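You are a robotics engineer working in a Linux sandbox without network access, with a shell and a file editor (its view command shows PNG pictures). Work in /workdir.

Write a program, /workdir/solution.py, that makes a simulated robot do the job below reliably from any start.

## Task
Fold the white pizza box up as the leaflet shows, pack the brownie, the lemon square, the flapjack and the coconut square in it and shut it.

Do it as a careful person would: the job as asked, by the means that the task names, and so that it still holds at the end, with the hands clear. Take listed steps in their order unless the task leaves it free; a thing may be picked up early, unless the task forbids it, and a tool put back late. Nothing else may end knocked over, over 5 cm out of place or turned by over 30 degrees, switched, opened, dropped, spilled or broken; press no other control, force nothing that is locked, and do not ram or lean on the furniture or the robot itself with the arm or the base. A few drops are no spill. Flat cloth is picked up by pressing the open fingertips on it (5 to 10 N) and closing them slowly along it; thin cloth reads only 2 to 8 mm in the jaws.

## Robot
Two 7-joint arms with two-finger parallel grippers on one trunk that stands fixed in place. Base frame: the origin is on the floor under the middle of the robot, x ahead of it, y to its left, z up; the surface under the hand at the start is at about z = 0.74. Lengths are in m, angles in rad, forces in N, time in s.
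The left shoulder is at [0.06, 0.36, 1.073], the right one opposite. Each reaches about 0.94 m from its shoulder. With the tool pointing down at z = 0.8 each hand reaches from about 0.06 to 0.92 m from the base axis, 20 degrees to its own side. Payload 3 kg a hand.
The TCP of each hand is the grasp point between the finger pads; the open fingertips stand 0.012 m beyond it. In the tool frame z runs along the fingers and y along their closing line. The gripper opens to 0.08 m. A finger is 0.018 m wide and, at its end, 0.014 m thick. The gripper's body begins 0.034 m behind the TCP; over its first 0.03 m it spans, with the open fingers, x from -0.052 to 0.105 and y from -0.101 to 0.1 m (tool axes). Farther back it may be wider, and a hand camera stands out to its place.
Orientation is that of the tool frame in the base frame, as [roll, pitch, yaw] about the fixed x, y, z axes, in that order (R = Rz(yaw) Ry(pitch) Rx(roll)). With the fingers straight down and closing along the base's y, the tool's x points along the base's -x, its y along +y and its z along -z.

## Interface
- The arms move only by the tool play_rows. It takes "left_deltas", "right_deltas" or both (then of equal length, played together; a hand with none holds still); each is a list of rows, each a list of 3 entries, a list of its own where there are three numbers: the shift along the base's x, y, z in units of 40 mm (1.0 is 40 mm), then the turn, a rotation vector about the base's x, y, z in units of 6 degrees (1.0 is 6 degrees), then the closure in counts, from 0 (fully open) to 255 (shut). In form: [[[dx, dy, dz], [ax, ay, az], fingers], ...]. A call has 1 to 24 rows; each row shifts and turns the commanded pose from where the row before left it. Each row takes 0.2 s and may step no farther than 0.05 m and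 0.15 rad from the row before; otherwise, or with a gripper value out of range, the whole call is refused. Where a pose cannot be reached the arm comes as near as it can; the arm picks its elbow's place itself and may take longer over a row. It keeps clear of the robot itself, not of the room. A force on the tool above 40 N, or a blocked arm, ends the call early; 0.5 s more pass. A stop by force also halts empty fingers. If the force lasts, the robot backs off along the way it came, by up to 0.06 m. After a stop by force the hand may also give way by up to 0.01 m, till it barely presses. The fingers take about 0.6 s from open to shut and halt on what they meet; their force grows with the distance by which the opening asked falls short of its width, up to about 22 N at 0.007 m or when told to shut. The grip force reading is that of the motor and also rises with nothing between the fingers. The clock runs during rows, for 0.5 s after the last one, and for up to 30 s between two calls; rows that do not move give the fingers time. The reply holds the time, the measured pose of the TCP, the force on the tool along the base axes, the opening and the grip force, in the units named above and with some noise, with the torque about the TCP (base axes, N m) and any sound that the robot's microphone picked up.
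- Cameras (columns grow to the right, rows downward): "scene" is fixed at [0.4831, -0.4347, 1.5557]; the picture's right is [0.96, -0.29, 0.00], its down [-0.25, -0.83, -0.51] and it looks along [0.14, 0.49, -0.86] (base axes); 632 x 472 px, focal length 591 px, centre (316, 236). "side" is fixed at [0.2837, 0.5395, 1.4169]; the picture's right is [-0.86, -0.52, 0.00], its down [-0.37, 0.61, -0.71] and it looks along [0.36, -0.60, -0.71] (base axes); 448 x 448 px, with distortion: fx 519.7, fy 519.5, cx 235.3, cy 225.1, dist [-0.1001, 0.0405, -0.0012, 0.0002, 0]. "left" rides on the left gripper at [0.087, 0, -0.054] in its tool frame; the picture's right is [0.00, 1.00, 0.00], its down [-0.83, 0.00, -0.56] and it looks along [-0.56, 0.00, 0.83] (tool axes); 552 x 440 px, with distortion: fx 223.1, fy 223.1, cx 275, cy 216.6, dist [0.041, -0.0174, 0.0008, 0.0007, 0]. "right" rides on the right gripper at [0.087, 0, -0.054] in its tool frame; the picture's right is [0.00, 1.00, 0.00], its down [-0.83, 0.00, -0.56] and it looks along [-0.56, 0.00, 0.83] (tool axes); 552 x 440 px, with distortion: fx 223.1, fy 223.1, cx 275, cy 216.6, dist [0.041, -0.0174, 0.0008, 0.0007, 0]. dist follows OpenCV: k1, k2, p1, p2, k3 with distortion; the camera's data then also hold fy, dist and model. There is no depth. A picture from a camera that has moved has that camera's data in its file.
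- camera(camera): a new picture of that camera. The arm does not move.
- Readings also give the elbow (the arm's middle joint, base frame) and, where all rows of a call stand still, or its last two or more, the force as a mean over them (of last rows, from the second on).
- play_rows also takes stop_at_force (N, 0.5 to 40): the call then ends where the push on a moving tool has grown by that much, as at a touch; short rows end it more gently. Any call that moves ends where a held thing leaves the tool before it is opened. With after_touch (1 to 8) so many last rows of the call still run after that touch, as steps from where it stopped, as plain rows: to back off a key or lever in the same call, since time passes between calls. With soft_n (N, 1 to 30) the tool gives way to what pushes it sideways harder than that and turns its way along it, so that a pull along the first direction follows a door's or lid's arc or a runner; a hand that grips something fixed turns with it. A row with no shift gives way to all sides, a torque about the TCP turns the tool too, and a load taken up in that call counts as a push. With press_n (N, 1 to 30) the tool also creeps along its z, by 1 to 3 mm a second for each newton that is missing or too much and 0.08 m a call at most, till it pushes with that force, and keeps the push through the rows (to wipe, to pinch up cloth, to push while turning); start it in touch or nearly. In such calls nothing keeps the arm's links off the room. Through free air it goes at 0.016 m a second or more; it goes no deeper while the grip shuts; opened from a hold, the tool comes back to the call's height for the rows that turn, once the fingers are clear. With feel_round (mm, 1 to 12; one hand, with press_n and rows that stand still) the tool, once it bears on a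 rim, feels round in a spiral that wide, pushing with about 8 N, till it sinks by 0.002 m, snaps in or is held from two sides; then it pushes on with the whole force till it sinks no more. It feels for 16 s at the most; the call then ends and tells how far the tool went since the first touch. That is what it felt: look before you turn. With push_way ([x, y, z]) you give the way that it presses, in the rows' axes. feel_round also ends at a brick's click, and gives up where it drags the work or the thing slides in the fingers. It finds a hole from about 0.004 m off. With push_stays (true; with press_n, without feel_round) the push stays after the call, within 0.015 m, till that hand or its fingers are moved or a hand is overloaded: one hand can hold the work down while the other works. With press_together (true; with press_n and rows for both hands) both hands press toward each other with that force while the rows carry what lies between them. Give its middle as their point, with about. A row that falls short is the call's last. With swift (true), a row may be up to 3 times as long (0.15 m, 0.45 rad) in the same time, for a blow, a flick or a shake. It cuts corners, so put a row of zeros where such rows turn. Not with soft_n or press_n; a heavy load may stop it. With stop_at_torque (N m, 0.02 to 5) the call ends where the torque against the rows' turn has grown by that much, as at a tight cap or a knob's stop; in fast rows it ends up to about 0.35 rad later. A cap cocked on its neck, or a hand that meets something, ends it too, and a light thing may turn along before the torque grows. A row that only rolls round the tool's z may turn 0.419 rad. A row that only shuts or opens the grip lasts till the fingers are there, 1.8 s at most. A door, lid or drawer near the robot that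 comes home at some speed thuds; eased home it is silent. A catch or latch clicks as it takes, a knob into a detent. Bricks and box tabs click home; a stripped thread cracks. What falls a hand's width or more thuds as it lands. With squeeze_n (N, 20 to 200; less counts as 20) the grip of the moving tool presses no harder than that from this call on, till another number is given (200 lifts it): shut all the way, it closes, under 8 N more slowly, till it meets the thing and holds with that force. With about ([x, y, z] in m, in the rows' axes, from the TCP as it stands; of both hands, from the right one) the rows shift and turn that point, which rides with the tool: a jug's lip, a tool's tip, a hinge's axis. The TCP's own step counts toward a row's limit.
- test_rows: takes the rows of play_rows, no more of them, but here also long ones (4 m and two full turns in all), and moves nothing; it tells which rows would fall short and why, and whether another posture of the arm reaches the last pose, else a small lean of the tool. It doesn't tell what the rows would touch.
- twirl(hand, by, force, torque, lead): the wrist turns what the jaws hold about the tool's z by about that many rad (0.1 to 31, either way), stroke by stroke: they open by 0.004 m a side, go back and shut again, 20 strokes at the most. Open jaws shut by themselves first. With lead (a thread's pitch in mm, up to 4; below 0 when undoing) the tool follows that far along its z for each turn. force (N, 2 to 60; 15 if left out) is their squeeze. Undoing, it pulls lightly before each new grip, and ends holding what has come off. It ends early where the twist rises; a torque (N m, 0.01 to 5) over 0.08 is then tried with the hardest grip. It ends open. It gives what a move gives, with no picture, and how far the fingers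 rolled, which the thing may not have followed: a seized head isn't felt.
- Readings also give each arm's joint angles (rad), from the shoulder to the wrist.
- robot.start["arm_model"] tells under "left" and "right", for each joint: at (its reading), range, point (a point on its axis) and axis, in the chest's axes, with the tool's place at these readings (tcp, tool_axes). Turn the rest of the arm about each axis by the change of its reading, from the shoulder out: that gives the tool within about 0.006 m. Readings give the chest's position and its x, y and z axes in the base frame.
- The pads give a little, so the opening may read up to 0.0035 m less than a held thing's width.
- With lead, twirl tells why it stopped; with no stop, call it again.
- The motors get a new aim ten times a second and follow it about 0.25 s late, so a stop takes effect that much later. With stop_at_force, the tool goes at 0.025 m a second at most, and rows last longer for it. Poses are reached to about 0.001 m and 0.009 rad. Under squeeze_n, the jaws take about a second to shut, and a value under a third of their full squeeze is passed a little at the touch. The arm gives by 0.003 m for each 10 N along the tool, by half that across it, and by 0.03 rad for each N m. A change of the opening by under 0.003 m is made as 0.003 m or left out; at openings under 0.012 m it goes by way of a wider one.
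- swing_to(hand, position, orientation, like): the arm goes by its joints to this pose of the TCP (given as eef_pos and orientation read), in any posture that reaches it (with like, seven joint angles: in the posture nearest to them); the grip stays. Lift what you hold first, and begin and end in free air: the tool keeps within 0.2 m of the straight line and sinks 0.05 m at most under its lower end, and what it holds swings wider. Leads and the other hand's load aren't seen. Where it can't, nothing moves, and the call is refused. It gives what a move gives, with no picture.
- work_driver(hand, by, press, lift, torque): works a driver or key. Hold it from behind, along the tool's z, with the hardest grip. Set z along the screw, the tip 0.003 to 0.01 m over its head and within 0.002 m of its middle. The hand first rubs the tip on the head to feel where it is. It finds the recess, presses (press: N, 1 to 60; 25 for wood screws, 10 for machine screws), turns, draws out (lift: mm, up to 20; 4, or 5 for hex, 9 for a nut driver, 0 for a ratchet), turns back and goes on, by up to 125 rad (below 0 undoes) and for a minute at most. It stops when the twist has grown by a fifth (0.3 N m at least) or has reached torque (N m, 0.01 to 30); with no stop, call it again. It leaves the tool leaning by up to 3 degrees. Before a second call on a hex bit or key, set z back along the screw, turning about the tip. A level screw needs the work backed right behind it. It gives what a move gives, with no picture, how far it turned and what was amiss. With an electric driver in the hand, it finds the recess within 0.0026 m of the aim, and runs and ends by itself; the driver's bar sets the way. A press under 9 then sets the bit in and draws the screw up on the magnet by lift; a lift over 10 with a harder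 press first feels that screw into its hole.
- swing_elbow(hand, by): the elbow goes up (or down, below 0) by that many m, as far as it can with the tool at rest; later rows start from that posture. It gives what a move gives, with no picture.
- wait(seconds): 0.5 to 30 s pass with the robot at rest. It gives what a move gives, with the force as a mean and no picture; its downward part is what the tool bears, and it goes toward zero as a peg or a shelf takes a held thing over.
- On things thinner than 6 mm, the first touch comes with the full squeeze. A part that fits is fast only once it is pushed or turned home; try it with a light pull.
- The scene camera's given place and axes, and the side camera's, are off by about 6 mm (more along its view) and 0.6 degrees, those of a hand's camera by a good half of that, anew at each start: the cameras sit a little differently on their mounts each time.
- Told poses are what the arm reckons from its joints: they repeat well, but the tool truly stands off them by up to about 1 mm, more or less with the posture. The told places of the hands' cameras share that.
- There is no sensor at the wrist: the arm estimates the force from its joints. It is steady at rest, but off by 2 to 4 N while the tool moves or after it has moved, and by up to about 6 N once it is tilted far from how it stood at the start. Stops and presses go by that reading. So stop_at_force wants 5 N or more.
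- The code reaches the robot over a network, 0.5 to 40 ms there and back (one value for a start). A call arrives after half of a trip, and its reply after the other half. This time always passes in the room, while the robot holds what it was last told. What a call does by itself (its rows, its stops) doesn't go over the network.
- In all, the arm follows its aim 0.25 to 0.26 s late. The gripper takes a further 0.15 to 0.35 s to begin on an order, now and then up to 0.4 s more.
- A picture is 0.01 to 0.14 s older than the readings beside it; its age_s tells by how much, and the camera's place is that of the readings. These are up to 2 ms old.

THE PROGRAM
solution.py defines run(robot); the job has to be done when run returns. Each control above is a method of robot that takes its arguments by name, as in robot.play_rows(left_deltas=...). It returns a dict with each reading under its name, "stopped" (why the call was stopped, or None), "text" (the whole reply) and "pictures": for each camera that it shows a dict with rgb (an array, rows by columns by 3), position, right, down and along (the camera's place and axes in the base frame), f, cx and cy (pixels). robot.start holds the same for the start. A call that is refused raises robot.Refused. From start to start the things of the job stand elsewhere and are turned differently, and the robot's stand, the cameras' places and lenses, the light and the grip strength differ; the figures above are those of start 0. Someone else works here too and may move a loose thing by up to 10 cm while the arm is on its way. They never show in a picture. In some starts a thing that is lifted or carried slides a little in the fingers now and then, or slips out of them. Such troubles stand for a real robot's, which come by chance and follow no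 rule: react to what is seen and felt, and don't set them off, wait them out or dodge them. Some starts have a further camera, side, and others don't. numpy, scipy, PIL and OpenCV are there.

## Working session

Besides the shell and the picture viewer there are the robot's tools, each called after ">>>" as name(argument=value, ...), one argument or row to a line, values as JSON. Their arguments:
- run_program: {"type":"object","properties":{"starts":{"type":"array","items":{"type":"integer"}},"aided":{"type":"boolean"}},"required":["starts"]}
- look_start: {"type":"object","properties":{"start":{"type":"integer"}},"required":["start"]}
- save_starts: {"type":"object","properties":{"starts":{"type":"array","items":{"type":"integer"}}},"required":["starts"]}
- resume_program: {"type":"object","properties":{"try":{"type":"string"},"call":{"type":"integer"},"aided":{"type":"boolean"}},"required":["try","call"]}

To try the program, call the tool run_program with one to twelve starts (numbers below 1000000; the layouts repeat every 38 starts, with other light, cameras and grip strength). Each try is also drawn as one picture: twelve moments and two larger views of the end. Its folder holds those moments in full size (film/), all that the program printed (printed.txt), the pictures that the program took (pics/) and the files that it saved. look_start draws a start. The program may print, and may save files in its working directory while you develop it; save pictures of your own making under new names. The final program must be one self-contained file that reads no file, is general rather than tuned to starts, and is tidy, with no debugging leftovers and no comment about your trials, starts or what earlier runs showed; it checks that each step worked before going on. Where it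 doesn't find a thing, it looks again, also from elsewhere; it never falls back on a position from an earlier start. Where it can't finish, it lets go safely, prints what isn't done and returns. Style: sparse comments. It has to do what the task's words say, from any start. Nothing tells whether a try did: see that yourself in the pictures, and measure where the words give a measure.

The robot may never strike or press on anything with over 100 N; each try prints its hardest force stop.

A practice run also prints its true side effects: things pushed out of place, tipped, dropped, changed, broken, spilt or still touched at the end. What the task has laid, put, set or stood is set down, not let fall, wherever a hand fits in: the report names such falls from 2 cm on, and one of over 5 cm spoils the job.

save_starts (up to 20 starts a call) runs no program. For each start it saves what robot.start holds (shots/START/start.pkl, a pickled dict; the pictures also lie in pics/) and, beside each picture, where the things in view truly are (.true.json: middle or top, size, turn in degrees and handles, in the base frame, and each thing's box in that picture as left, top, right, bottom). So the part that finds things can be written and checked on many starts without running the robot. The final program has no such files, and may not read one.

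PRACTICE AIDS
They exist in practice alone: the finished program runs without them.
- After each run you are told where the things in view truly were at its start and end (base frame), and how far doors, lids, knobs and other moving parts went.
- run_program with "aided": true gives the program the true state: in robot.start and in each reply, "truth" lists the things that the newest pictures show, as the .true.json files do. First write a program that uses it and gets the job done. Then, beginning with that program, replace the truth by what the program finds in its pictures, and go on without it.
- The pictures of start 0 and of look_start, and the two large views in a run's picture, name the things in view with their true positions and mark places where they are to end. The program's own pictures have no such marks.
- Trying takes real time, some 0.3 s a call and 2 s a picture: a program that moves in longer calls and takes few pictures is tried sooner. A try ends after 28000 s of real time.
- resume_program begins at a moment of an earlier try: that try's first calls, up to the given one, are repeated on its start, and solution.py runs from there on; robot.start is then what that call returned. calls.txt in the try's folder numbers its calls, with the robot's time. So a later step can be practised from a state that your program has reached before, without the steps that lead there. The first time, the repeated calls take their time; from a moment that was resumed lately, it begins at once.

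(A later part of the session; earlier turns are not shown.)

```bash
cd /workdir && ls && wc -l src/*.py && cat src/core.py
```

```text
dev
pics
runs
shots
solution.py
src
src_ctx5
start0
   63 src/aid.py
  228 src/core.py
   71 src/debug.py
  182 src/fold.py
  167 src/job.py
   63 src/lid.py
   78 src/pack.py
   98 src/plan.py
  109 src/room.py
  309 src/see.py
   80 src/shut.py
 1448 total
import contextlib
import re

import cv2
import numpy as np
from scipy import ndimage, optimize
from scipy.spatial.transform import Rotation

# The work frame has its origin on the table under the middle of the box's floor,
# X away from the robot, Y toward the box's front wall and Z up.
EX, EY, EZ = np.eye(3)
CARD = 0.003
TIP = 0.012
FINGER = 0.014
GIVE, DRIFT = 0.00055, 0.00016
SHOULDERS = {'left': np.array([0.06, 0.36, 1.073]), 'right': np.array([0.06, -0.36, 1.073])}
FRONT, BACK = 'front hand', 'back hand'
SHUT, OPEN = 255, 0


class Trouble(Exception):
    """A step that could not be done."""


def vec(*values):
    return np.array(values, float)


def cos(degrees):
    return np.cos(np.radians(degrees))


def sin(degrees):
    return np.sin(np.radians(degrees))


def turn(axis, degrees):
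    return Rotation.from_rotvec(np.asarray(axis) * np.radians(degrees)).as_matrix()


def counts(opening):
    return int(np.clip(round(255 * (1 - opening / 0.08)), 0, 255))


def posture(camera, toward=EX, lean=0.0):
    """Fingers down, hand camera on the side `camera`, wrist leaning `toward`."""
    upright = np.column_stack([camera, np.cross(-EZ, camera), -EZ])
    return turn(np.cross(EZ, toward), lean) @ upright


def arm_of(hand, mirrored):
    return 'left' if (hand == FRONT) != mirrored else 'right'


class Hands:
    """Moves the midpoint between the fingertips, in the work frame."""

    batch = 24

    def __init__(self, robot):
        self.robot = robot
        self.reply = robot.start
        self.aims = {arm: self.measured(arm) for arm in ('left', 'right')}
        self.grips = {arm: counts(self.reply[arm + '_opening']) for arm in self.aims}
        self.clicks = 0
        self.set_frame(np.zeros(3), 0.0, False)

    def set_frame(self, origin, yaw, mirrored):
        self.origin, self.yaw, self.mirrored = np.array(origin, float), yaw, mirrored
        self.flip = np.diag([1.0, -1.0 if mirrored else 1.0, 1.0])
        self.axes = turn(EZ, yaw) @ self.flip
        self.arm = {hand: arm_of(hand, mirrored) for hand in (FRONT, BACK)}

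    def measured(self, arm):
        return (np.array(self.reply[arm + '_eef_pos']),
                Rotation.from_euler('xyz', self.reply[arm + '_orientation']).as_matrix())

    def to_work(self, tcp, axes):
        return self.axes.T @ (tcp + TIP * axes[:, 2] - self.origin), self.axes.T @ axes @ self.flip

    def to_base(self, tip, axes):
        axes = self.axes @ axes @ self.flip
        return self.origin + self.axes @ tip - TIP * axes[:, 2], axes

    def aim(self, hand):
        return self.to_work(*self.aims[self.arm[hand]])

    def at(self, hand):
        return self.to_work(*self.measured(self.arm[hand]))

    def force(self, hand):
        return self.axes.T @ np.array(self.reply[self.arm[hand] + '_force'])

    def read(self, hand, what):
        return self.reply[self.arm[hand] + '_' + what]

    def track(self, hand, points, step):
        """Base-frame (tcp, axes, grip) for each row through points of (tip[, axes[, grip]])."""
        tip, axes = self.aim(hand)
        grip, rows = self.grips[self.arm[hand]], []
        for point in points:
            new_tip, new_axes, new_grip = (*point, None, None)[:3]
            new_axes = axes if new_axes is None else new_axes
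            grip = grip if new_grip is None else new_grip
            spin = Rotation.from_matrix(new_axes @ axes.T).as_rotvec()
            angle = np.linalg.norm(spin)
            count = max(1, int(np.ceil(max(np.linalg.norm(new_tip - tip) / step, angle / 0.145) - 1e-6)))
            for part in np.arange(1, count + 1) / count:
                between = Rotation.from_rotvec(spin * part).as_matrix() @ axes
                rows.append((*self.to_base(tip + (new_tip - tip) * part, between), grip))
            tip, axes = new_tip, new_axes
        return rows

    def deltas(self, arm, rows):
        tcp, axes = self.aims[arm]
        out = []
        for new_tcp, new_axes, grip in rows:
            spin = Rotation.from_matrix(new_axes @ axes.T).as_rotvec(degrees=True)
            out.append([((new_tcp - tcp) / 0.04).tolist(), (spin / 6).tolist(), int(grip)])
            tcp, axes = new_tcp, new_axes
        return out

    def play(self, paths, step=0.045, free=False, carrying=False, **options):
        """Plays a path for each hand; tells whether a touch ended it."""
        tracks = {self.arm[hand]: self.track(hand, points, step) for hand, points in paths.items()}
        length = max(map(len, tracks.values()))
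        for rows in tracks.values():
            rows += rows[-1:] * (length - len(rows))
        first = 0
        while first < length:
            parts = {arm: rows[first:first + self.batch] for arm, rows in tracks.items()}
            self.reply = self.robot.play_rows(
                **{arm + '_deltas': self.deltas(arm, rows) for arm, rows in parts.items()}, **options)
            stopped = self.reply['stopped']
            self.clicks += (self.reply.get('heard') or '').count('click')
            for arm, rows in parts.items():
                self.update_aim(arm, rows, stopped, free)
            self.log(paths)
            short = re.search(r'.*out of reach.*', self.reply['text'])
            if short:
                self.aims.update({arm: self.measured(arm) for arm in parts})
                raise Trouble(short.group())
            if not stopped:
                first += self.batch
            elif 'as was asked' in stopped:
                return True
            elif 'left the tool' in stopped and not carrying:
                first += int(re.search(r'row (\d+)', stopped).group(1))
            else:
                raise Trouble(stopped)
        return False

    def update_aim(self, arm, rows, stopped, free):
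        tcp, axes = self.measured(arm)
        row = re.search(r'row (\d+)', stopped or '')
        goal, goal_axes, self.grips[arm] = rows[min(int(row.group(1)), len(rows)) - 1 if row else -1]
        if stopped and 'as was asked' in stopped:
            way = goal - self.aims[arm][0]
            self.aims[arm] = goal + way * ((tcp - goal) @ way) / max(way @ way, 1e-12), goal_axes
        elif stopped or np.linalg.norm(tcp - goal) > 0.02:
            self.aims[arm] = tcp, axes
        elif free:
            # In free air the reading corrects what stops have left of error in the aim.
            share = 1.0 if np.linalg.norm(tcp - goal) > 0.0012 else 0.5
            slip = Rotation.from_matrix(axes @ goal_axes.T).as_rotvec()
            self.aims[arm] = goal + share * (tcp - goal), Rotation.from_rotvec(slip / 2).as_matrix() @ goal_axes
        else:
            self.aims[arm] = goal, goal_axes

    def log(self, paths):
        pass

    def follow(self, hand, points, **options):
        return self.play({hand: points}, **options)

    def shift(self, hand, by, grip=None, **options):
        return self.follow(hand, [(self.aim(hand)[0] + by, None, grip)], **options)

    def touch(self, hand, by, force=5.0, step=0.002):
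        return self.shift(hand, by, step=max(step, np.linalg.norm(by) / 23), stop_at_force=force)

    def press(self, hand, force):
        """Presses down, and goes on pressing till the hand is moved."""
        arm, height = self.arm[hand], self.at(hand)[0][2]
        outward = (self.aims[arm][0] - SHOULDERS[arm]) * vec(1, 1, 0)
        # A pressing arm slides away from its shoulder; the aim takes that back.
        back = -DRIFT * max(force - self.force(hand)[2], 0) * self.axes.T @ outward / np.linalg.norm(outward)
        self.follow(hand, [(self.aim(hand)[0] + part * back,) for part in (0.4, 0.8, 1.0)],
                    press_n=force, push_way=[0, 0, -1], push_stays=True)
        self.aims[arm][0][2] = self.measured(arm)[0][2] - GIVE * force
        if self.force(hand)[2] < force / 2 or self.at(hand)[0][2] < height - 0.009:
            raise Trouble(f'the {hand} finds nothing firm to press on')

    def route(self, hand, tip, axes, grip=None, height=0.085):
        """Up, across at `height`, and down to the pose."""
        here = self.aim(hand)[0]
        points = [(vec(*here[:2], height),)] if here[2] < height - 0.003 else []
        points.append((vec(*tip[:2], max(height, tip[2])), axes, grip))
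        return points + ([(tip,)] if tip[2] < height else [])

    def travel(self, goals, height=0.085):
        """Takes each hand through free air to its goal of (tip, axes[, grip])."""
        self.play({hand: self.route(hand, *goal, height=height) for hand, goal in goals.items()}, free=True)
        for limit in (0.0012, 0.004):
            off = {hand: [goal] for hand, goal in goals.items()
                   if np.linalg.norm(self.at(hand)[0] - goal[0]) > limit}
            if off and limit > 0.002:
                raise Trouble(f'the {next(iter(off))} does not reach its place')
            if off:
                self.play(off, free=True)

    def withdraw(self, height=0.1):
        """Lets go of the card and takes the hands straight up."""
        for hand in (BACK, FRONT) * 2:
            (tip, axes), opening = self.at(hand), self.read(hand, 'opening')
            if tip[2] < height - 0.02:
                self.aims[self.arm[hand]] = self.measured(self.arm[hand])
                grip = counts(opening + 0.02) if 0.001 < opening < 0.012 else None
                with contextlib.suppress(Trouble):
                    self.follow(hand, [(tip, axes, grip), (vec(*tip[:2], height),)], step=0.012, free=True)

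    def reaches(self, hand, poses):
        arm = self.arm[hand]
        rows = [(*self.to_base(*pose), self.grips[arm]) for pose in poses]
        return 'fall short' not in self.robot.test_rows(**{arm + '_deltas': self.deltas(arm, rows)})['text']

    def wait(self, seconds):
        self.reply = self.robot.wait(seconds=seconds)
```

```bash
cd /workdir && cat src/fold.py && cat /tmp/b1.py
```

```text
class Panel:
    """A panel by a point of its crease, its direction when flat and its length."""

    def __init__(self, x, y, out, length):
        self.crease, self.out, self.length = vec(x, y, CARD / 2), out, length

    def way(self, angle):
        return cos(angle) * self.out + sin(angle) * EZ

    def point(self, angle, radius, off=0.0):
        """The point at `radius` from the crease and `off` outside the panel's middle plane."""
        return self.crease + radius * self.way(angle) + off * self.way(angle - 90)

    def pad_at(self, corner, lean, aside=0.0):
        """The pose that has the end of the outer finger's pad at `corner`."""
        tilt = turn(-EY, aside)
        return corner - LIFT_OPENING / 2 * tilt @ self.way(-lean), tilt @ posture(-EX, self.out, lean), counts(LIFT_OPENING)


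def outer_side(hand):
    return EY if hand == FRONT else -EY


def above_card(hand, x, y):
    return vec(x, y, CARD + 0.008), posture(outer_side(hand)), OPEN


def hold_down(hands, hand, force=20):
    hands.shift(hand, -0.008 * EZ)
    hands.press(hand, force)


def take_card(hands, poses):
    hands.play({hand: [(tip, axes, SHUT)] for hand, (tip, axes, *_) in poses.items()})
    if not all(0.0012 < hands.read(hand, 'opening') < 0.008 for hand in poses):
        raise Trouble('the jaws did not get the card')


LIFT_OPENING, LIFT_LEAN = 0.05, 4.0


def edge_pose(panel, angle, push, sink, aside=0.0):
    """The pose that has the pad's end `push` within the free edge of a panel at `angle`, and `sink` under it."""
    corner = panel.point(angle, panel.length - push, np.interp(angle, [60, 150], [0, 0.0015])) - sink * EZ
    return panel.pad_at(corner, np.interp(angle, [15, 60, 120], [LIFT_LEAN, 15, 22]), np.interp(angle, [30, 90], [0, aside]))


def before_edge(panel, first=0):
    return edge_pose(panel, first, -0.005, -0.006)


def lift_edge(hands, hand, panel, first, top, aside=0.0):
    """Folds a panel from the angle `first` to `top` with a finger pad pressed on its free edge."""
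    push, sink = 0.004, 0.0022
    hands.follow(hand, [edge_pose(panel, first, *offsets) for offsets in
                        ((-0.005, -0.002), (-0.005, sink), (-0.005, sink), (-0.001, sink), (push, sink))])
    # The finger's give tells how hard its pad bears on the edge.
    push += np.clip(2.2 * (0.002 - hands.read(hand, 'opening') + LIFT_OPENING), -0.002, 0.004)
    path = [edge_pose(panel, first, push, sink)] * 2
    for angle in (4, 9, *np.linspace(15, top, max(int(top / 9), 2))):
        if angle > first:
            overlap = np.interp(angle - first / 2, [30, 80, 110, 150 - first / 4], [push, 0.003, 0.003, 0])
            path.append(edge_pose(panel, angle, overlap, np.interp(angle, [40, 80], [sink, 0]), aside))
    hands.follow(hand, path)


def ear_panel(side, end):
    return Panel(side * (0.104 if end > 0 else 0.114), end * 0.083, end * EY, 0.0595 if end > 0 else 0.055)


def ear_poses(side, end, compact=False, first=0):
    """Where the hand that lifts an ear and the one that holds the blank begin."""
    hand, holder = (FRONT, BACK) if end > 0 else (BACK, FRONT)
    spot = (-side * 0.05, 0.06) if compact else (side * 0.045, -0.205 if end > 0 else 0.128)
    return {hand: before_edge(ear_panel(side, end), first), holder: above_card(holder, *spot)}


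def fold_ear(hands, side, end, compact, rest):
    """Folds an ear, which rests at the angle `rest`, so far over that it stays upright."""
    first = np.clip(rest - 14, 0, 45)
    hand, holder = poses = ear_poses(side, end, compact, first)
    hands.travel(poses)
    hold_down(hands, holder, 28 if compact else 22)
    lift_edge(hands, hand, ear_panel(side, end), first, 163, 12 if side < 0 else 0)
    hands.wait(1.5)
    note(hands, 'pressed')
    hands.shift(hand, -0.07 * hands.aim(hand)[1][:, 2], step=0.02)


def side_pose(hand, side, angle, gap=0.0):
    """The pose that has a fingertip on the cut-off corner of an ear whose side stands at `angle`."""
    wall = Panel(side * 0.0817, 0.083 * outer_side(hand)[1], side * EX, 0.0463)
    shoulder, reach, grip, ahead = (0.040, -FINGER, SHUT, 0.006) if hand == FRONT else (0.035, 0.04, OPEN, 0.001)
    corner = wall.point(angle, wall.length - 0.003, -shoulder - 0.006) + gap * wall.way(angle + 27)
    if angle > 63:
        corner[2] = wall.point(angle, wall.length, -shoulder)[2]
    if not gap:
        corner -= np.interp(angle, [0, 40, 63, 90], [0.001, 0.003, 0.005, 0.006]) * EZ
        corner -= np.interp(angle, [50, 90], [0, ahead]) * wall.out
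    return corner - reach * wall.out, posture(outer_side(hand)), grip


def push_side(hands, hand, side, force, first=0):
    """Stands a side up, and keeps pressing on its ear."""
    hands.travel({hand: side_pose(hand, side, first, 0.007)}, height=0.09)
    hands.follow(hand, [side_pose(hand, side, angle) for angle in (*range(first, 72, 8), 72, 77, 81, 85, 88, 90)])
    if hands.force(hand)[2] < 3:
        raise Trouble('a side did not come up')
    hands.press(hand, force)


def raise_sides(hands):
    hands.travel({BACK: above_card(BACK, 0.0, -0.15), FRONT: (vec(0.14, 0.083, 0.09), posture(EY), SHUT)})
    hold_down(hands, BACK, 28)
    push_side(hands, FRONT, 1, 14)
    hands.wait(1.5)
    push_side(hands, FRONT, -1, 16)
    push_side(hands, BACK, 1, 28, 40)
    note(hands, 'sides')


def roll_pose(wall, fold, lean, opening, gap=0.0):
    """The pose that has the back of the inner finger on the outside of the inner wall."""
    front = Panel(0.0, 0.0867, EY, 0.048)
    hinge = front.point(wall, 0.048) + 0.0066 * front.way(wall + fold / 2)
    slope = wall + fold
    edge = hinge + 0.0452 * front.way(slope) + CARD / 2 * front.way(slope - 90)
    corner = edge - 0.011 * front.way(max(slope, 90 - lean)) + gap * EY
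    return corner + (FINGER + opening / 2) * front.way(-lean), posture(-EX, EY, lean), counts(opening)


INNER_WALL = Panel(0.0, 0.1395, EY, 0.047)
ROLL_START = roll_pose(0, 22, 5, 0, 0.008)


def roll_front(hands, started):
    """Raises the front wall and rolls the inner wall over the ears, while the back hand holds the sides up."""
    if not started:
        hands.travel({FRONT: before_edge(INNER_WALL)}, height=0.09)
        lift_edge(hands, FRONT, INNER_WALL, 0, 70)
        hands.shift(FRONT, 0.04 * EY + 0.015 * EZ)
        note(hands, 'inner lifted')
    hands.travel({FRONT: ROLL_START}, height=0.1 if started else 0.06)
    hands.follow(FRONT, [roll_pose(*step, 0) for step in ((0, 24, 5), (3, 32, 8), (10, 42, 12), (20, 52, 16), (30, 58, 20))]
                 + [roll_pose(30, 58, 20, opening) for opening in (0.012, 0.012, 0.024, 0.024, 0.035, 0.035)])
    note(hands, 'half rolled')
    path = [roll_pose(wall, fold, 22, 0.035) for wall, fold in ((40, 62), (50, 65), (60, 68), (70, 70), (80, 73), (90, 76))]
    path += [(vec(0, y, z), posture(-EX, EY, lean)) for y, z, lean in
             ((0.074, 0.049, 22), (0.074, 0.042, 18), (0.073, 0.035, 14), (0.072, 0.027, 12), (0.072, 0.019, 12))]
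    hands.follow(FRONT, path)
    note(hands, 'rolled')
    for opening, lean in ((0.026, 9), (0.017, 5), (0.008, 2)):
        hands.follow(FRONT, [(vec(0, 0.0882 - max(opening, 0.0096) / 2, 0.019), posture(-EX, EY, lean), counts(opening))] * 3)
    note(hands, 'closed')


def latch(hands):
    """Pushes the wall's top down with the palm till the tabs click into their slots."""
    hands.follow(FRONT, [(vec(0, 0.0832, 0.019), posture(-EX, EY, 0), counts(0.0098))] * 5)
    for height in (0.007, 0.0, -0.005, -0.008, -0.011):
        hands.follow(FRONT, [(vec(0, 0.0832, height),)] * 2, step=0.004)
        if hands.clicks >= 2 or hands.force(FRONT)[2] > 32:
            break
    hands.follow(FRONT, [(vec(0, 0.0834, 0.009), None, counts(0.06))] * 4)
    hands.shift(FRONT, 0.07 * EZ, free=True)
    note(hands, 'clicks', hands.clicks)


def make_tray(hands, started):
    hands.clicks = 0
    raise_sides(hands)
    roll_front(hands, started)
    hands.follow(BACK, [(vec(*hands.at(BACK)[0][:2], 0.06),)], step=0.01, free=True)
    latch(hands)


def latch_again(hands):
    hands.travel({FRONT: (vec(0, 0.0832, 0.019), posture(-EX), counts(0.045))})
    hands.follow(FRONT, [(vec(0, 0.0832, 0.019), None, counts(opening)) for opening in (0.03, 0.03, 0.02, 0.02, 0.014, 0.014)])
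    latch(hands)
def wall_pose(z, lean, opening, grip=None):
    return vec(0, 0.0882 - opening / 2, z), posture(-EX, EY, lean), counts(opening) if grip is None else grip
def pushing(h, grip, f, n=3):
    h.follow(FRONT, [(h.aim(FRONT)[0], None, grip)]*n, press_n=f, push_way=[0,0,-1], push_stays=True)
@guarded
def run(j):
    j.restore(STATE)
    h=j.hands
    DEV['digits']=1
    h.follow(FRONT, [wall_pose(0.019, 10, 0.028)]*2+[wall_pose(0.011, 8, 0.028)]*2)
    h.follow(BACK, [(vec(*h.at(BACK)[0][:2], 0.06),)], step=0.01, free=True)
    h.follow(FRONT, [wall_pose(0.008, 5, 0.020)]*2)
    h.follow(FRONT, [wall_pose(0.007, 2, 0.012, SHUT)]*2)
    h.follow(FRONT, [wall_pose(0.007, 0, 0.010, SHUT)]*3)
    for ask in (0.0086, 0.0092, 0.008):
        h.follow(FRONT, [wall_pose(0.004, 0, 0.010, counts(0.013))]*4+[wall_pose(-0.003, 0, 0.010, counts(0.013))]*2)
        h.follow(FRONT, [wall_pose(0.001, 0, 0.010, counts(0.013))]*2+[wall_pose(0.001, 0, 0.010, counts(ask))]*4)
        h.press(FRONT, 30)
        if h.clicks>=2: return
        h.press(FRONT, 30)
        if h.clicks>=2: return
```

```bash
cd /workdir && cat src/job.py && cat src/aid.py src/debug.py && cat dev/mk.sh
```

```text
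TRIES = 4
EARS = {'near back ear': (-1, -1), 'far back ear': (1, -1), 'near front ear': (-1, 1), 'far front ear': (1, 1)}
LATCHED = {'near side': 90, 'far side': 90, 'front': 90, 'top': 80, 'inner': 100, 'near front ear': 90, 'far front ear': 90}
ROLLS = [{'front': front, 'top': 0.45 * fold, 'inner': 0.55 * fold} for front in range(0, 100, 10) for fold in range(0, 190, 15)]
LOOKOUTS = {FRONT: (vec(-0.02, 0.09, 0.17), posture(-EX), OPEN), BACK: (vec(-0.02, -0.19, 0.17), posture(-EX), OPEN)}
ENDWAYS = {FRONT: (vec(0, 0.10, 0.17), posture(EY), OPEN), BACK: (vec(0, -0.21, 0.17), posture(-EY), OPEN)}


def any_angle(name):
    return [{name: angle} for angle in range(0, 130, 3)]


class Job:
    def __init__(self, robot):
        self.robot, self.hands, self.box, self.room = robot, Hands(robot), Box(), Room()
        self.unpacked = list(CAKE_COLOURS)

    def view(self, hand):
        arm = self.hands.arm[hand]
        view = View(self.robot.camera(camera=arm)['pictures'][arm], arm, self.box.mounts[arm], self.hands.read(hand, 'opening'))
        if arm in self.box.whites:
            view.set_white(self.box.whites[arm])
        return view

    def views_from(self, poses):
        with contextlib.suppress(Trouble):
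            self.hands.travel(poses, height=0.17)
        return [self.view(hand) for hand in poses]

    def aloft(self, hand):
        """A pose high over the table and out of the other hand's way."""
        tcp = SHOULDERS[self.hands.arm[hand]] * vec(0, 0.8, 0) + vec(0.60, 0, TABLE + 0.36)
        return (*self.hands.to_work(tcp, posture(-EX, EX, 4)), OPEN)

    def survey(self):
        return self.views_from({hand: self.aloft(hand) for hand in (FRONT, BACK)})

    def adopt(self):
        self.hands.set_frame(self.box.to_base(np.zeros(3)), self.box.place[2], self.box.mirrored)

    def find_blank(self):
        """Finds the flat box, and with it the cameras' true places on the hands."""
        for _ in range(TRIES):
            self.adopt()
            views = self.survey()
            self.box.search(views, range(-90, 90, 3), (False, True))
            self.box.learn_white(views)
            self.box.refine(views, 8)
            self.adopt()
            views += self.views_from(ENDWAYS) + self.views_from(LOOKOUTS)
            self.box.learn_white(views)
            share = [self.box.refine(views, reach, True) for reach in (14, 6, 3)][-1]
            self.adopt()
            if share > 0.75:
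                return share
            self.box = Box()
        raise Trouble('the flat box was not found')

    def look(self, *choices):
        """Measures where the box lies; each of `choices` lists the ways in which some of its panels may stand."""
        for _ in range(TRIES):
            views = self.views_from(LOOKOUTS)
            self.box.refine(views, 12)
            for options in choices:
                self.box.scan(views, options)
            share = [self.box.refine(views, reach) for reach in (6, 3)][-1]
            if share > 0.6:
                self.adopt()
                return share
            note(self.hands, 'LOST', share)
            views = self.survey()
            self.box.search(views, self.hands.yaw + np.arange(-45, 46, 3), [self.box.mirrored])
            self.box.refine(views, 8)
            self.adopt()
        raise Trouble('the box is out of sight')

    def attempt(self, action, *arguments):
        """Does a step; if it goes wrong, the hands let go and the pictures have to tell what came of it."""
        try:
            action(self.hands, *arguments)
        except Trouble as trouble:
            note(self.hands, 'TROUBLE', action.__name__, trouble)
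            self.hands.withdraw()

    def tries(self, what, done):
        """Counts the tries at a step till it is done."""
        for number in range(TRIES):
            if done():
                return
            yield number
        if not done():
            raise Trouble(what)

    def make_room(self, stage, following, handle):
        """Slides the box to where the stage can be done, unless it lies there."""
        views = self.survey()
        self.room.find_cakes(views, self.unpacked)
        self.room.chart(views, self.box)
        goal, margin = best_place(self.room, self.box, stage, following)

        def placed():
            present = stage.margins(self.room, self.box, self.box.place[None, :2], self.box.place[2])[0]
            note(self.hands, 'room', self.box.place * vec(1e3, 1e3, 1), goal * vec(1e3, 1e3, 1), vec(present, margin) * 1000, len(self.room.cakes))
            return present > min(margin - 0.005, 0.012) and abs(self.box.place[2] - goal[2]) < 5

        for _ in range(TRIES):
            if placed():
                break
            self.attempt(slide, self.box, way_to(self.room, self.box, goal, handle), handle)
            self.adopt()
            self.look()

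    def fold_ear(self, name, compact=False):
        angles = self.box.angles
        for _ in self.tries(f'the {name} does not stay up', lambda: angles[name] > 82):
            self.attempt(fold_ear, *EARS[name], compact, angles[name])
            angles[name] = 92
            self.look(any_angle(name))

    def make_tray(self):
        angles = self.box.angles

        def rolled():
            return min(angles['near side'], angles['far side'], angles['front']) > 78 and angles['top'] + angles['inner'] > 150

        for number in self.tries('the front wall does not stay rolled in', lambda: rolled() and self.hands.clicks >= 2):
            if rolled():
                self.attempt(latch_again)
            else:
                self.attempt(make_tray, angles['front'] + angles['top'] + angles['inner'] > 14)
            angles.update(LATCHED)
            if self.hands.clicks >= 2:
                self.look()
            else:
                self.look(any_angle('near side'), any_angle('far side'), ROLLS, any_angle('near side'), any_angle('far side'))

    def bend_rim(self, name):
        angles = self.box.angles
        for _ in self.tries(f'the {name} does not bend', lambda: angles[name] > 10):
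            self.attempt(bend_rim, name)
            angles[name] = 17
            self.look(any_angle(name))

    def fold_rim(self, name):
        angles, (top, least) = self.box.angles, (108, 50) if name == 'flap' else (165, 84)
        for _ in self.tries(f'the {name} does not stay up', lambda: angles[name] > least):
            self.attempt(fold_rim, name, top)
            angles[name] = least + 9
            self.look(any_angle(name))

    def fold(self):
        self.find_blank()
        self.fold_ear('near back ear', True)
        self.make_room(TRAY, NEAR_RIM, EAR_HANDLE)
        for name in EARS:
            self.fold_ear(name)
        self.make_tray()
        self.make_room(NEAR_RIM, FAR_RIM, WALL_HANDLE)
        self.bend_rim('near wing')
        self.bend_rim('flap')
        self.make_room(FAR_RIM, PACKING, WALL_HANDLE)
        self.bend_rim('far wing')
        for name in ('flap', 'near wing', 'far wing'):
            self.fold_rim(name)
        self.make_room(PACKING, None, WALL_HANDLE)


import copy
NAMES={'lid flap':'flap','lid':'lid','right lid wing':'near wing','left lid wing':'far wing','right back ear':'near back ear','left back ear':'far back ear','right front ear':'near front ear','left front ear':'far front ear','inner wall':'inner','wall top':'top','front wall':'front','back wall':'back','right side':'near side','left side':'far side'}
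TRUTH = {}
def truth_state():
    b=TRUTH['white pizza box']; yaw=(b['yaw']+360)%360-180; m=abs(yaw)>90; A={}
    for n,t in TRUTH.items():
        k=NAMES.get(n.replace('white pizza box ',''))
        if k and m: k=k.replace('near','#').replace('far','near').replace('#','far')
        if k: A[k]=t['now']
    return vec(*b['centre'][:2],b['yaw'] if m else yaw),m,A
def keep(**kw):
    with open('shots.pkl','ab') as f: pickle.dump(kw,f)
class DevJob(Job):
    rescue = False
    def __init__(s, robot):
        robot = Counted(robot)
        if 'left_opening' not in robot.start: robot.start = robot.wait(seconds=0.5)
        Job.__init__(s, robot)
        for t in robot.start.get('truth', []): TRUTH[t['name']] = t
        h = s.hands
        for arm in h.aims:
            fz = h.reply[arm+'_force'][2]
            if fz > 7: h.aims[arm] = h.aims[arm][0]-GIVE*fz*EZ, h.aims[arm][1]
        camera = robot.camera
        def seen(**kw):
            r = camera(**kw)
            for t in r.get('truth', []): TRUTH[t['name']] = t
            p = r['pictures'][kw['camera']]
            import inspect
            keep(kind='shot', n=robot.n, cam=kw['camera'], pic={k:v for k,v in p.items() if k!='rgb'}, truth=dict(TRUTH), box=copy.deepcopy(vars(s.box)),
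                 opening=h.reply.get(kw['camera']+'_opening'), tool={a: h.measured(a) for a in ('left','right')}, who=[f.function for f in inspect.stack()[1:8]])
            if 'truth' in r: h.reply = dict(h.reply, truth=list(TRUTH.values()))
            return r
        robot.camera = seen
    def compare(s, tag, share):
        if TRUTH:
            tp, m, A = truth_state()
            e = (s.box.place - tp) * [1e3, 1e3, 1]
            bad = {k: '%.0f/%.0f' % (s.box.angles[k], v) for k, v in A.items() if abs(s.box.angles[k] - v) > 4}
            print('# %d %s %.0fs share %.2f err' % (s.robot.n, tag, s.hands.reply['t'], share), e, bad, file=LOG)
            if s.rescue and (np.abs(e).max() > 3 or m != s.box.mirrored):
                print('# RESCUE', file=LOG); s.box.place, s.box.mirrored = tp, m; s.box.angles.update({k: v*(abs(v)>3) for k, v in A.items()}); s.adopt()
        else: print('# %d %s %.0fs share %.2f' % (s.robot.n, tag, s.hands.reply['t'], share), s.box.place*[1e3,1e3,1], {k: round(v) for k, v in s.box.angles.items() if v}, file=LOG)
        keep(kind='state', n=s.robot.n, box=vars(s.box), cakes=s.room.cakes, low=np.packbits(s.room.low), unpacked=s.unpacked)
    def find_blank(s):
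        r = Job.find_blank(s); s.compare('BLANK', r); return r
    def look(s, *a, **k):
        r = Job.look(s, *a, **k); s.compare('LOOK %s' % [list(o[0])[0] for o in a], r); return r
    def restore(s, text):
        import base64, zlib
        d = pickle.loads(zlib.decompress(base64.b64decode(text)))
        vars(s.box).update(d['box']); s.room.cakes = d['cakes']; s.unpacked = d['unpacked']
        s.room.low = np.unpackbits(d['low'])[:s.room.low.size].reshape(s.room.low.shape) > 0; s.adopt()
def guarded(f):
    def run(robot):
        import traceback
        j = DevJob(robot)
        try: f(j)
        except Exception: tb=traceback.format_exc(); print('# EXC', re.findall(r'line (\d+), in (\w+)',tb)[1:], tb.split('\n')[-2], file=LOG); print(tb.split('\n')[-2][:150])
        note(j.hands, 'end')
    return run


import pickle
np.set_printoptions(precision=1, suppress=True, linewidth=200)
SHORT = {'lid flap':'flap','lid':'lid','right lid wing':'wingN','left lid wing':'wingF','right back ear':'bEN','left back ear':'bEF','right front ear':'fEN','left front ear':'fEF','inner wall':'inner','wall top':'top','front wall':'front','back wall':'back','right side':'sideN','left side':'sideF'}
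LOOK = []
DEV = {}
LOG = open('log.txt', 'w', buffering=1)
def state(s, L=None):
    out = ''
    for t in (L or s.reply).get('truth', []):
        n = t['name'].replace('white pizza box','').strip()
        if n == '': out = 'box%s %d t%d '%(np.round(s.axes.T@(np.array(t['centre'])-s.origin)*1000).astype(int), t['yaw'], t['tilt']) + out
        elif n in SHORT and abs(t['now']) > 0.5: out += ('%s=%.'+str(DEV.get('digits',0))+'f ')%(SHORT[n], t['now'])
    return out
def _log(s, paths):
    import inspect
    L = s.reply
    who = [f.function for f in inspect.stack()[2:8] if f.function not in ('follow','shift','travel','play','run','<module>','_run_code','_run_module_as_main','touch')][:2]
    extra = [l for l in L['text'].split('\n') if l.split(':')[0] not in L and 'joints allow a turn' not in l]
    snd = {k:v for k,v in L.items() if re.search('sound|heard|hear|short', k)}
    print(s.robot.n, '%.0fs'%L['t'], '/'.join(who), *['%s%s e%s F%s o%.1f'%(h[0].upper(), s.at(h)[0]*1000, (s.at(h)[0]-s.aim(h)[0])*1000, s.force(h), s.read(h,'opening')*1000) for h in paths], *['(%s z%.1f F%s)'%(h[0], s.at(h)[0][2]*1000, np.round(s.force(h)).astype(int)) for h in (FRONT,BACK) if h not in paths],
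          ('TOUCH' if 'as was asked' in L['stopped'] else L['stopped'][:200]) if L['stopped'] else '', extra or '', snd or '', state(s), file=LOG)
Hands.log = _log
class Counted:
    def __init__(s, robot): s.r = robot; s.n = 0; s.start = robot.start; s.Refused = robot.Refused
    def __getattr__(s, k):
        def f(**kw):
            s.n += 1
            return getattr(s.r, k)(**kw)
        return f
def note(h, *a):
    if LOOK: snap(h, *LOOK)
    print('#', h.robot.n, *a, state(h), file=LOG)
def snap(h, *cams):
    for c in cams: r = h.robot.camera(camera=h.arm.get(c, c))
    if 'truth' in r: h.reply = dict(h.reply, truth=r['truth'])
    return r['pictures'][h.arm.get(c, c)]
def true_frame(h):
    t = [t for t in h.reply['truth'] if t['name'] == 'white pizza box'][0]
    yaw = (t['yaw'] + 360) % 360 - 180
    mirrored = abs(yaw) > 90
    h.set_frame([*t['centre'][:2], 0.74], t['yaw'] if mirrored else yaw, mirrored)
def resume(robot):
    robot = Counted(robot)
    if 'left_opening' not in robot.start: robot.start = robot.wait(seconds=0.5)
    h = Hands(robot)
    if any(t["name"] == "white pizza box" for t in h.reply["truth"]): true_frame(h)
    for arm in h.aims:
        fz = h.reply[arm+'_force'][2]
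        if fz > 7: h.aims[arm] = h.aims[arm][0]-GIVE*fz*EZ, h.aims[arm][1]
    return h
def guarded(f):
    def run(robot):
        import traceback
        h = resume(robot)
        try: f(h)
        except Exception: tb=traceback.format_exc(); print(re.findall(r'line (\d+), in (\w+)',tb)[1:], tb.split('\n')[-2], file=LOG); print(tb.split('\n')[-2])
        note(h, 'end')
    return run
def find_cake(h, name):
    t = [t for t in h.reply['truth'] if t['name'] == name]
    if not t:
        snap(h, 'scene'); t = [t for t in h.reply['truth'] if t['name'] == name]
    if not t:
        snap(h, 'side'); t = [t for t in h.reply['truth'] if t['name'] == name]
    t = t[0]
    way = h.axes.T @ turn(EZ, t['yaw']) @ EX
    p = h.axes.T @ (vec(*t['centre']) - 0.011*EZ - h.origin)
    print('   cake', name, p*1000, round(np.degrees(np.arctan2(way[1], way[0]))), 'tilt', t['tilt'], file=LOG)
    return p, np.degrees(np.arctan2(way[1], way[0]))
#!/bin/bash
# usage: mk.sh [RUN START CALL] < run body      (STATE is the job's state at that call)
cd /workdir; cat src/core.py src/debug.py src/see.py src/room.py src/fold.py src/lid.py src/shut.py src/pack.py src/plan.py src/job.py src/aid.py > solution.py
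if [ -n "$1" ]; then python3 - "$@" >> solution.py <<'PY'
import sys,pickle,base64,zlib
f=open('/workdir/runs/%03d_start%s/shots.pkl'%(int(sys.argv[1]),sys.argv[2]),'rb'); best=None
try:
    while 1:
        d=pickle.load(f)
        if d['kind']=='state' and d['n']<=int(sys.argv[3]): best=d
except EOFError: pass
print('\nSTATE = %r'%base64.b64encode(zlib.compress(pickle.dumps(best))))
PY
fi
printf '\n\n' >> solution.py; cat >> solution.py; python3 -c "import ast;ast.parse(open('solution.py').read())"
```

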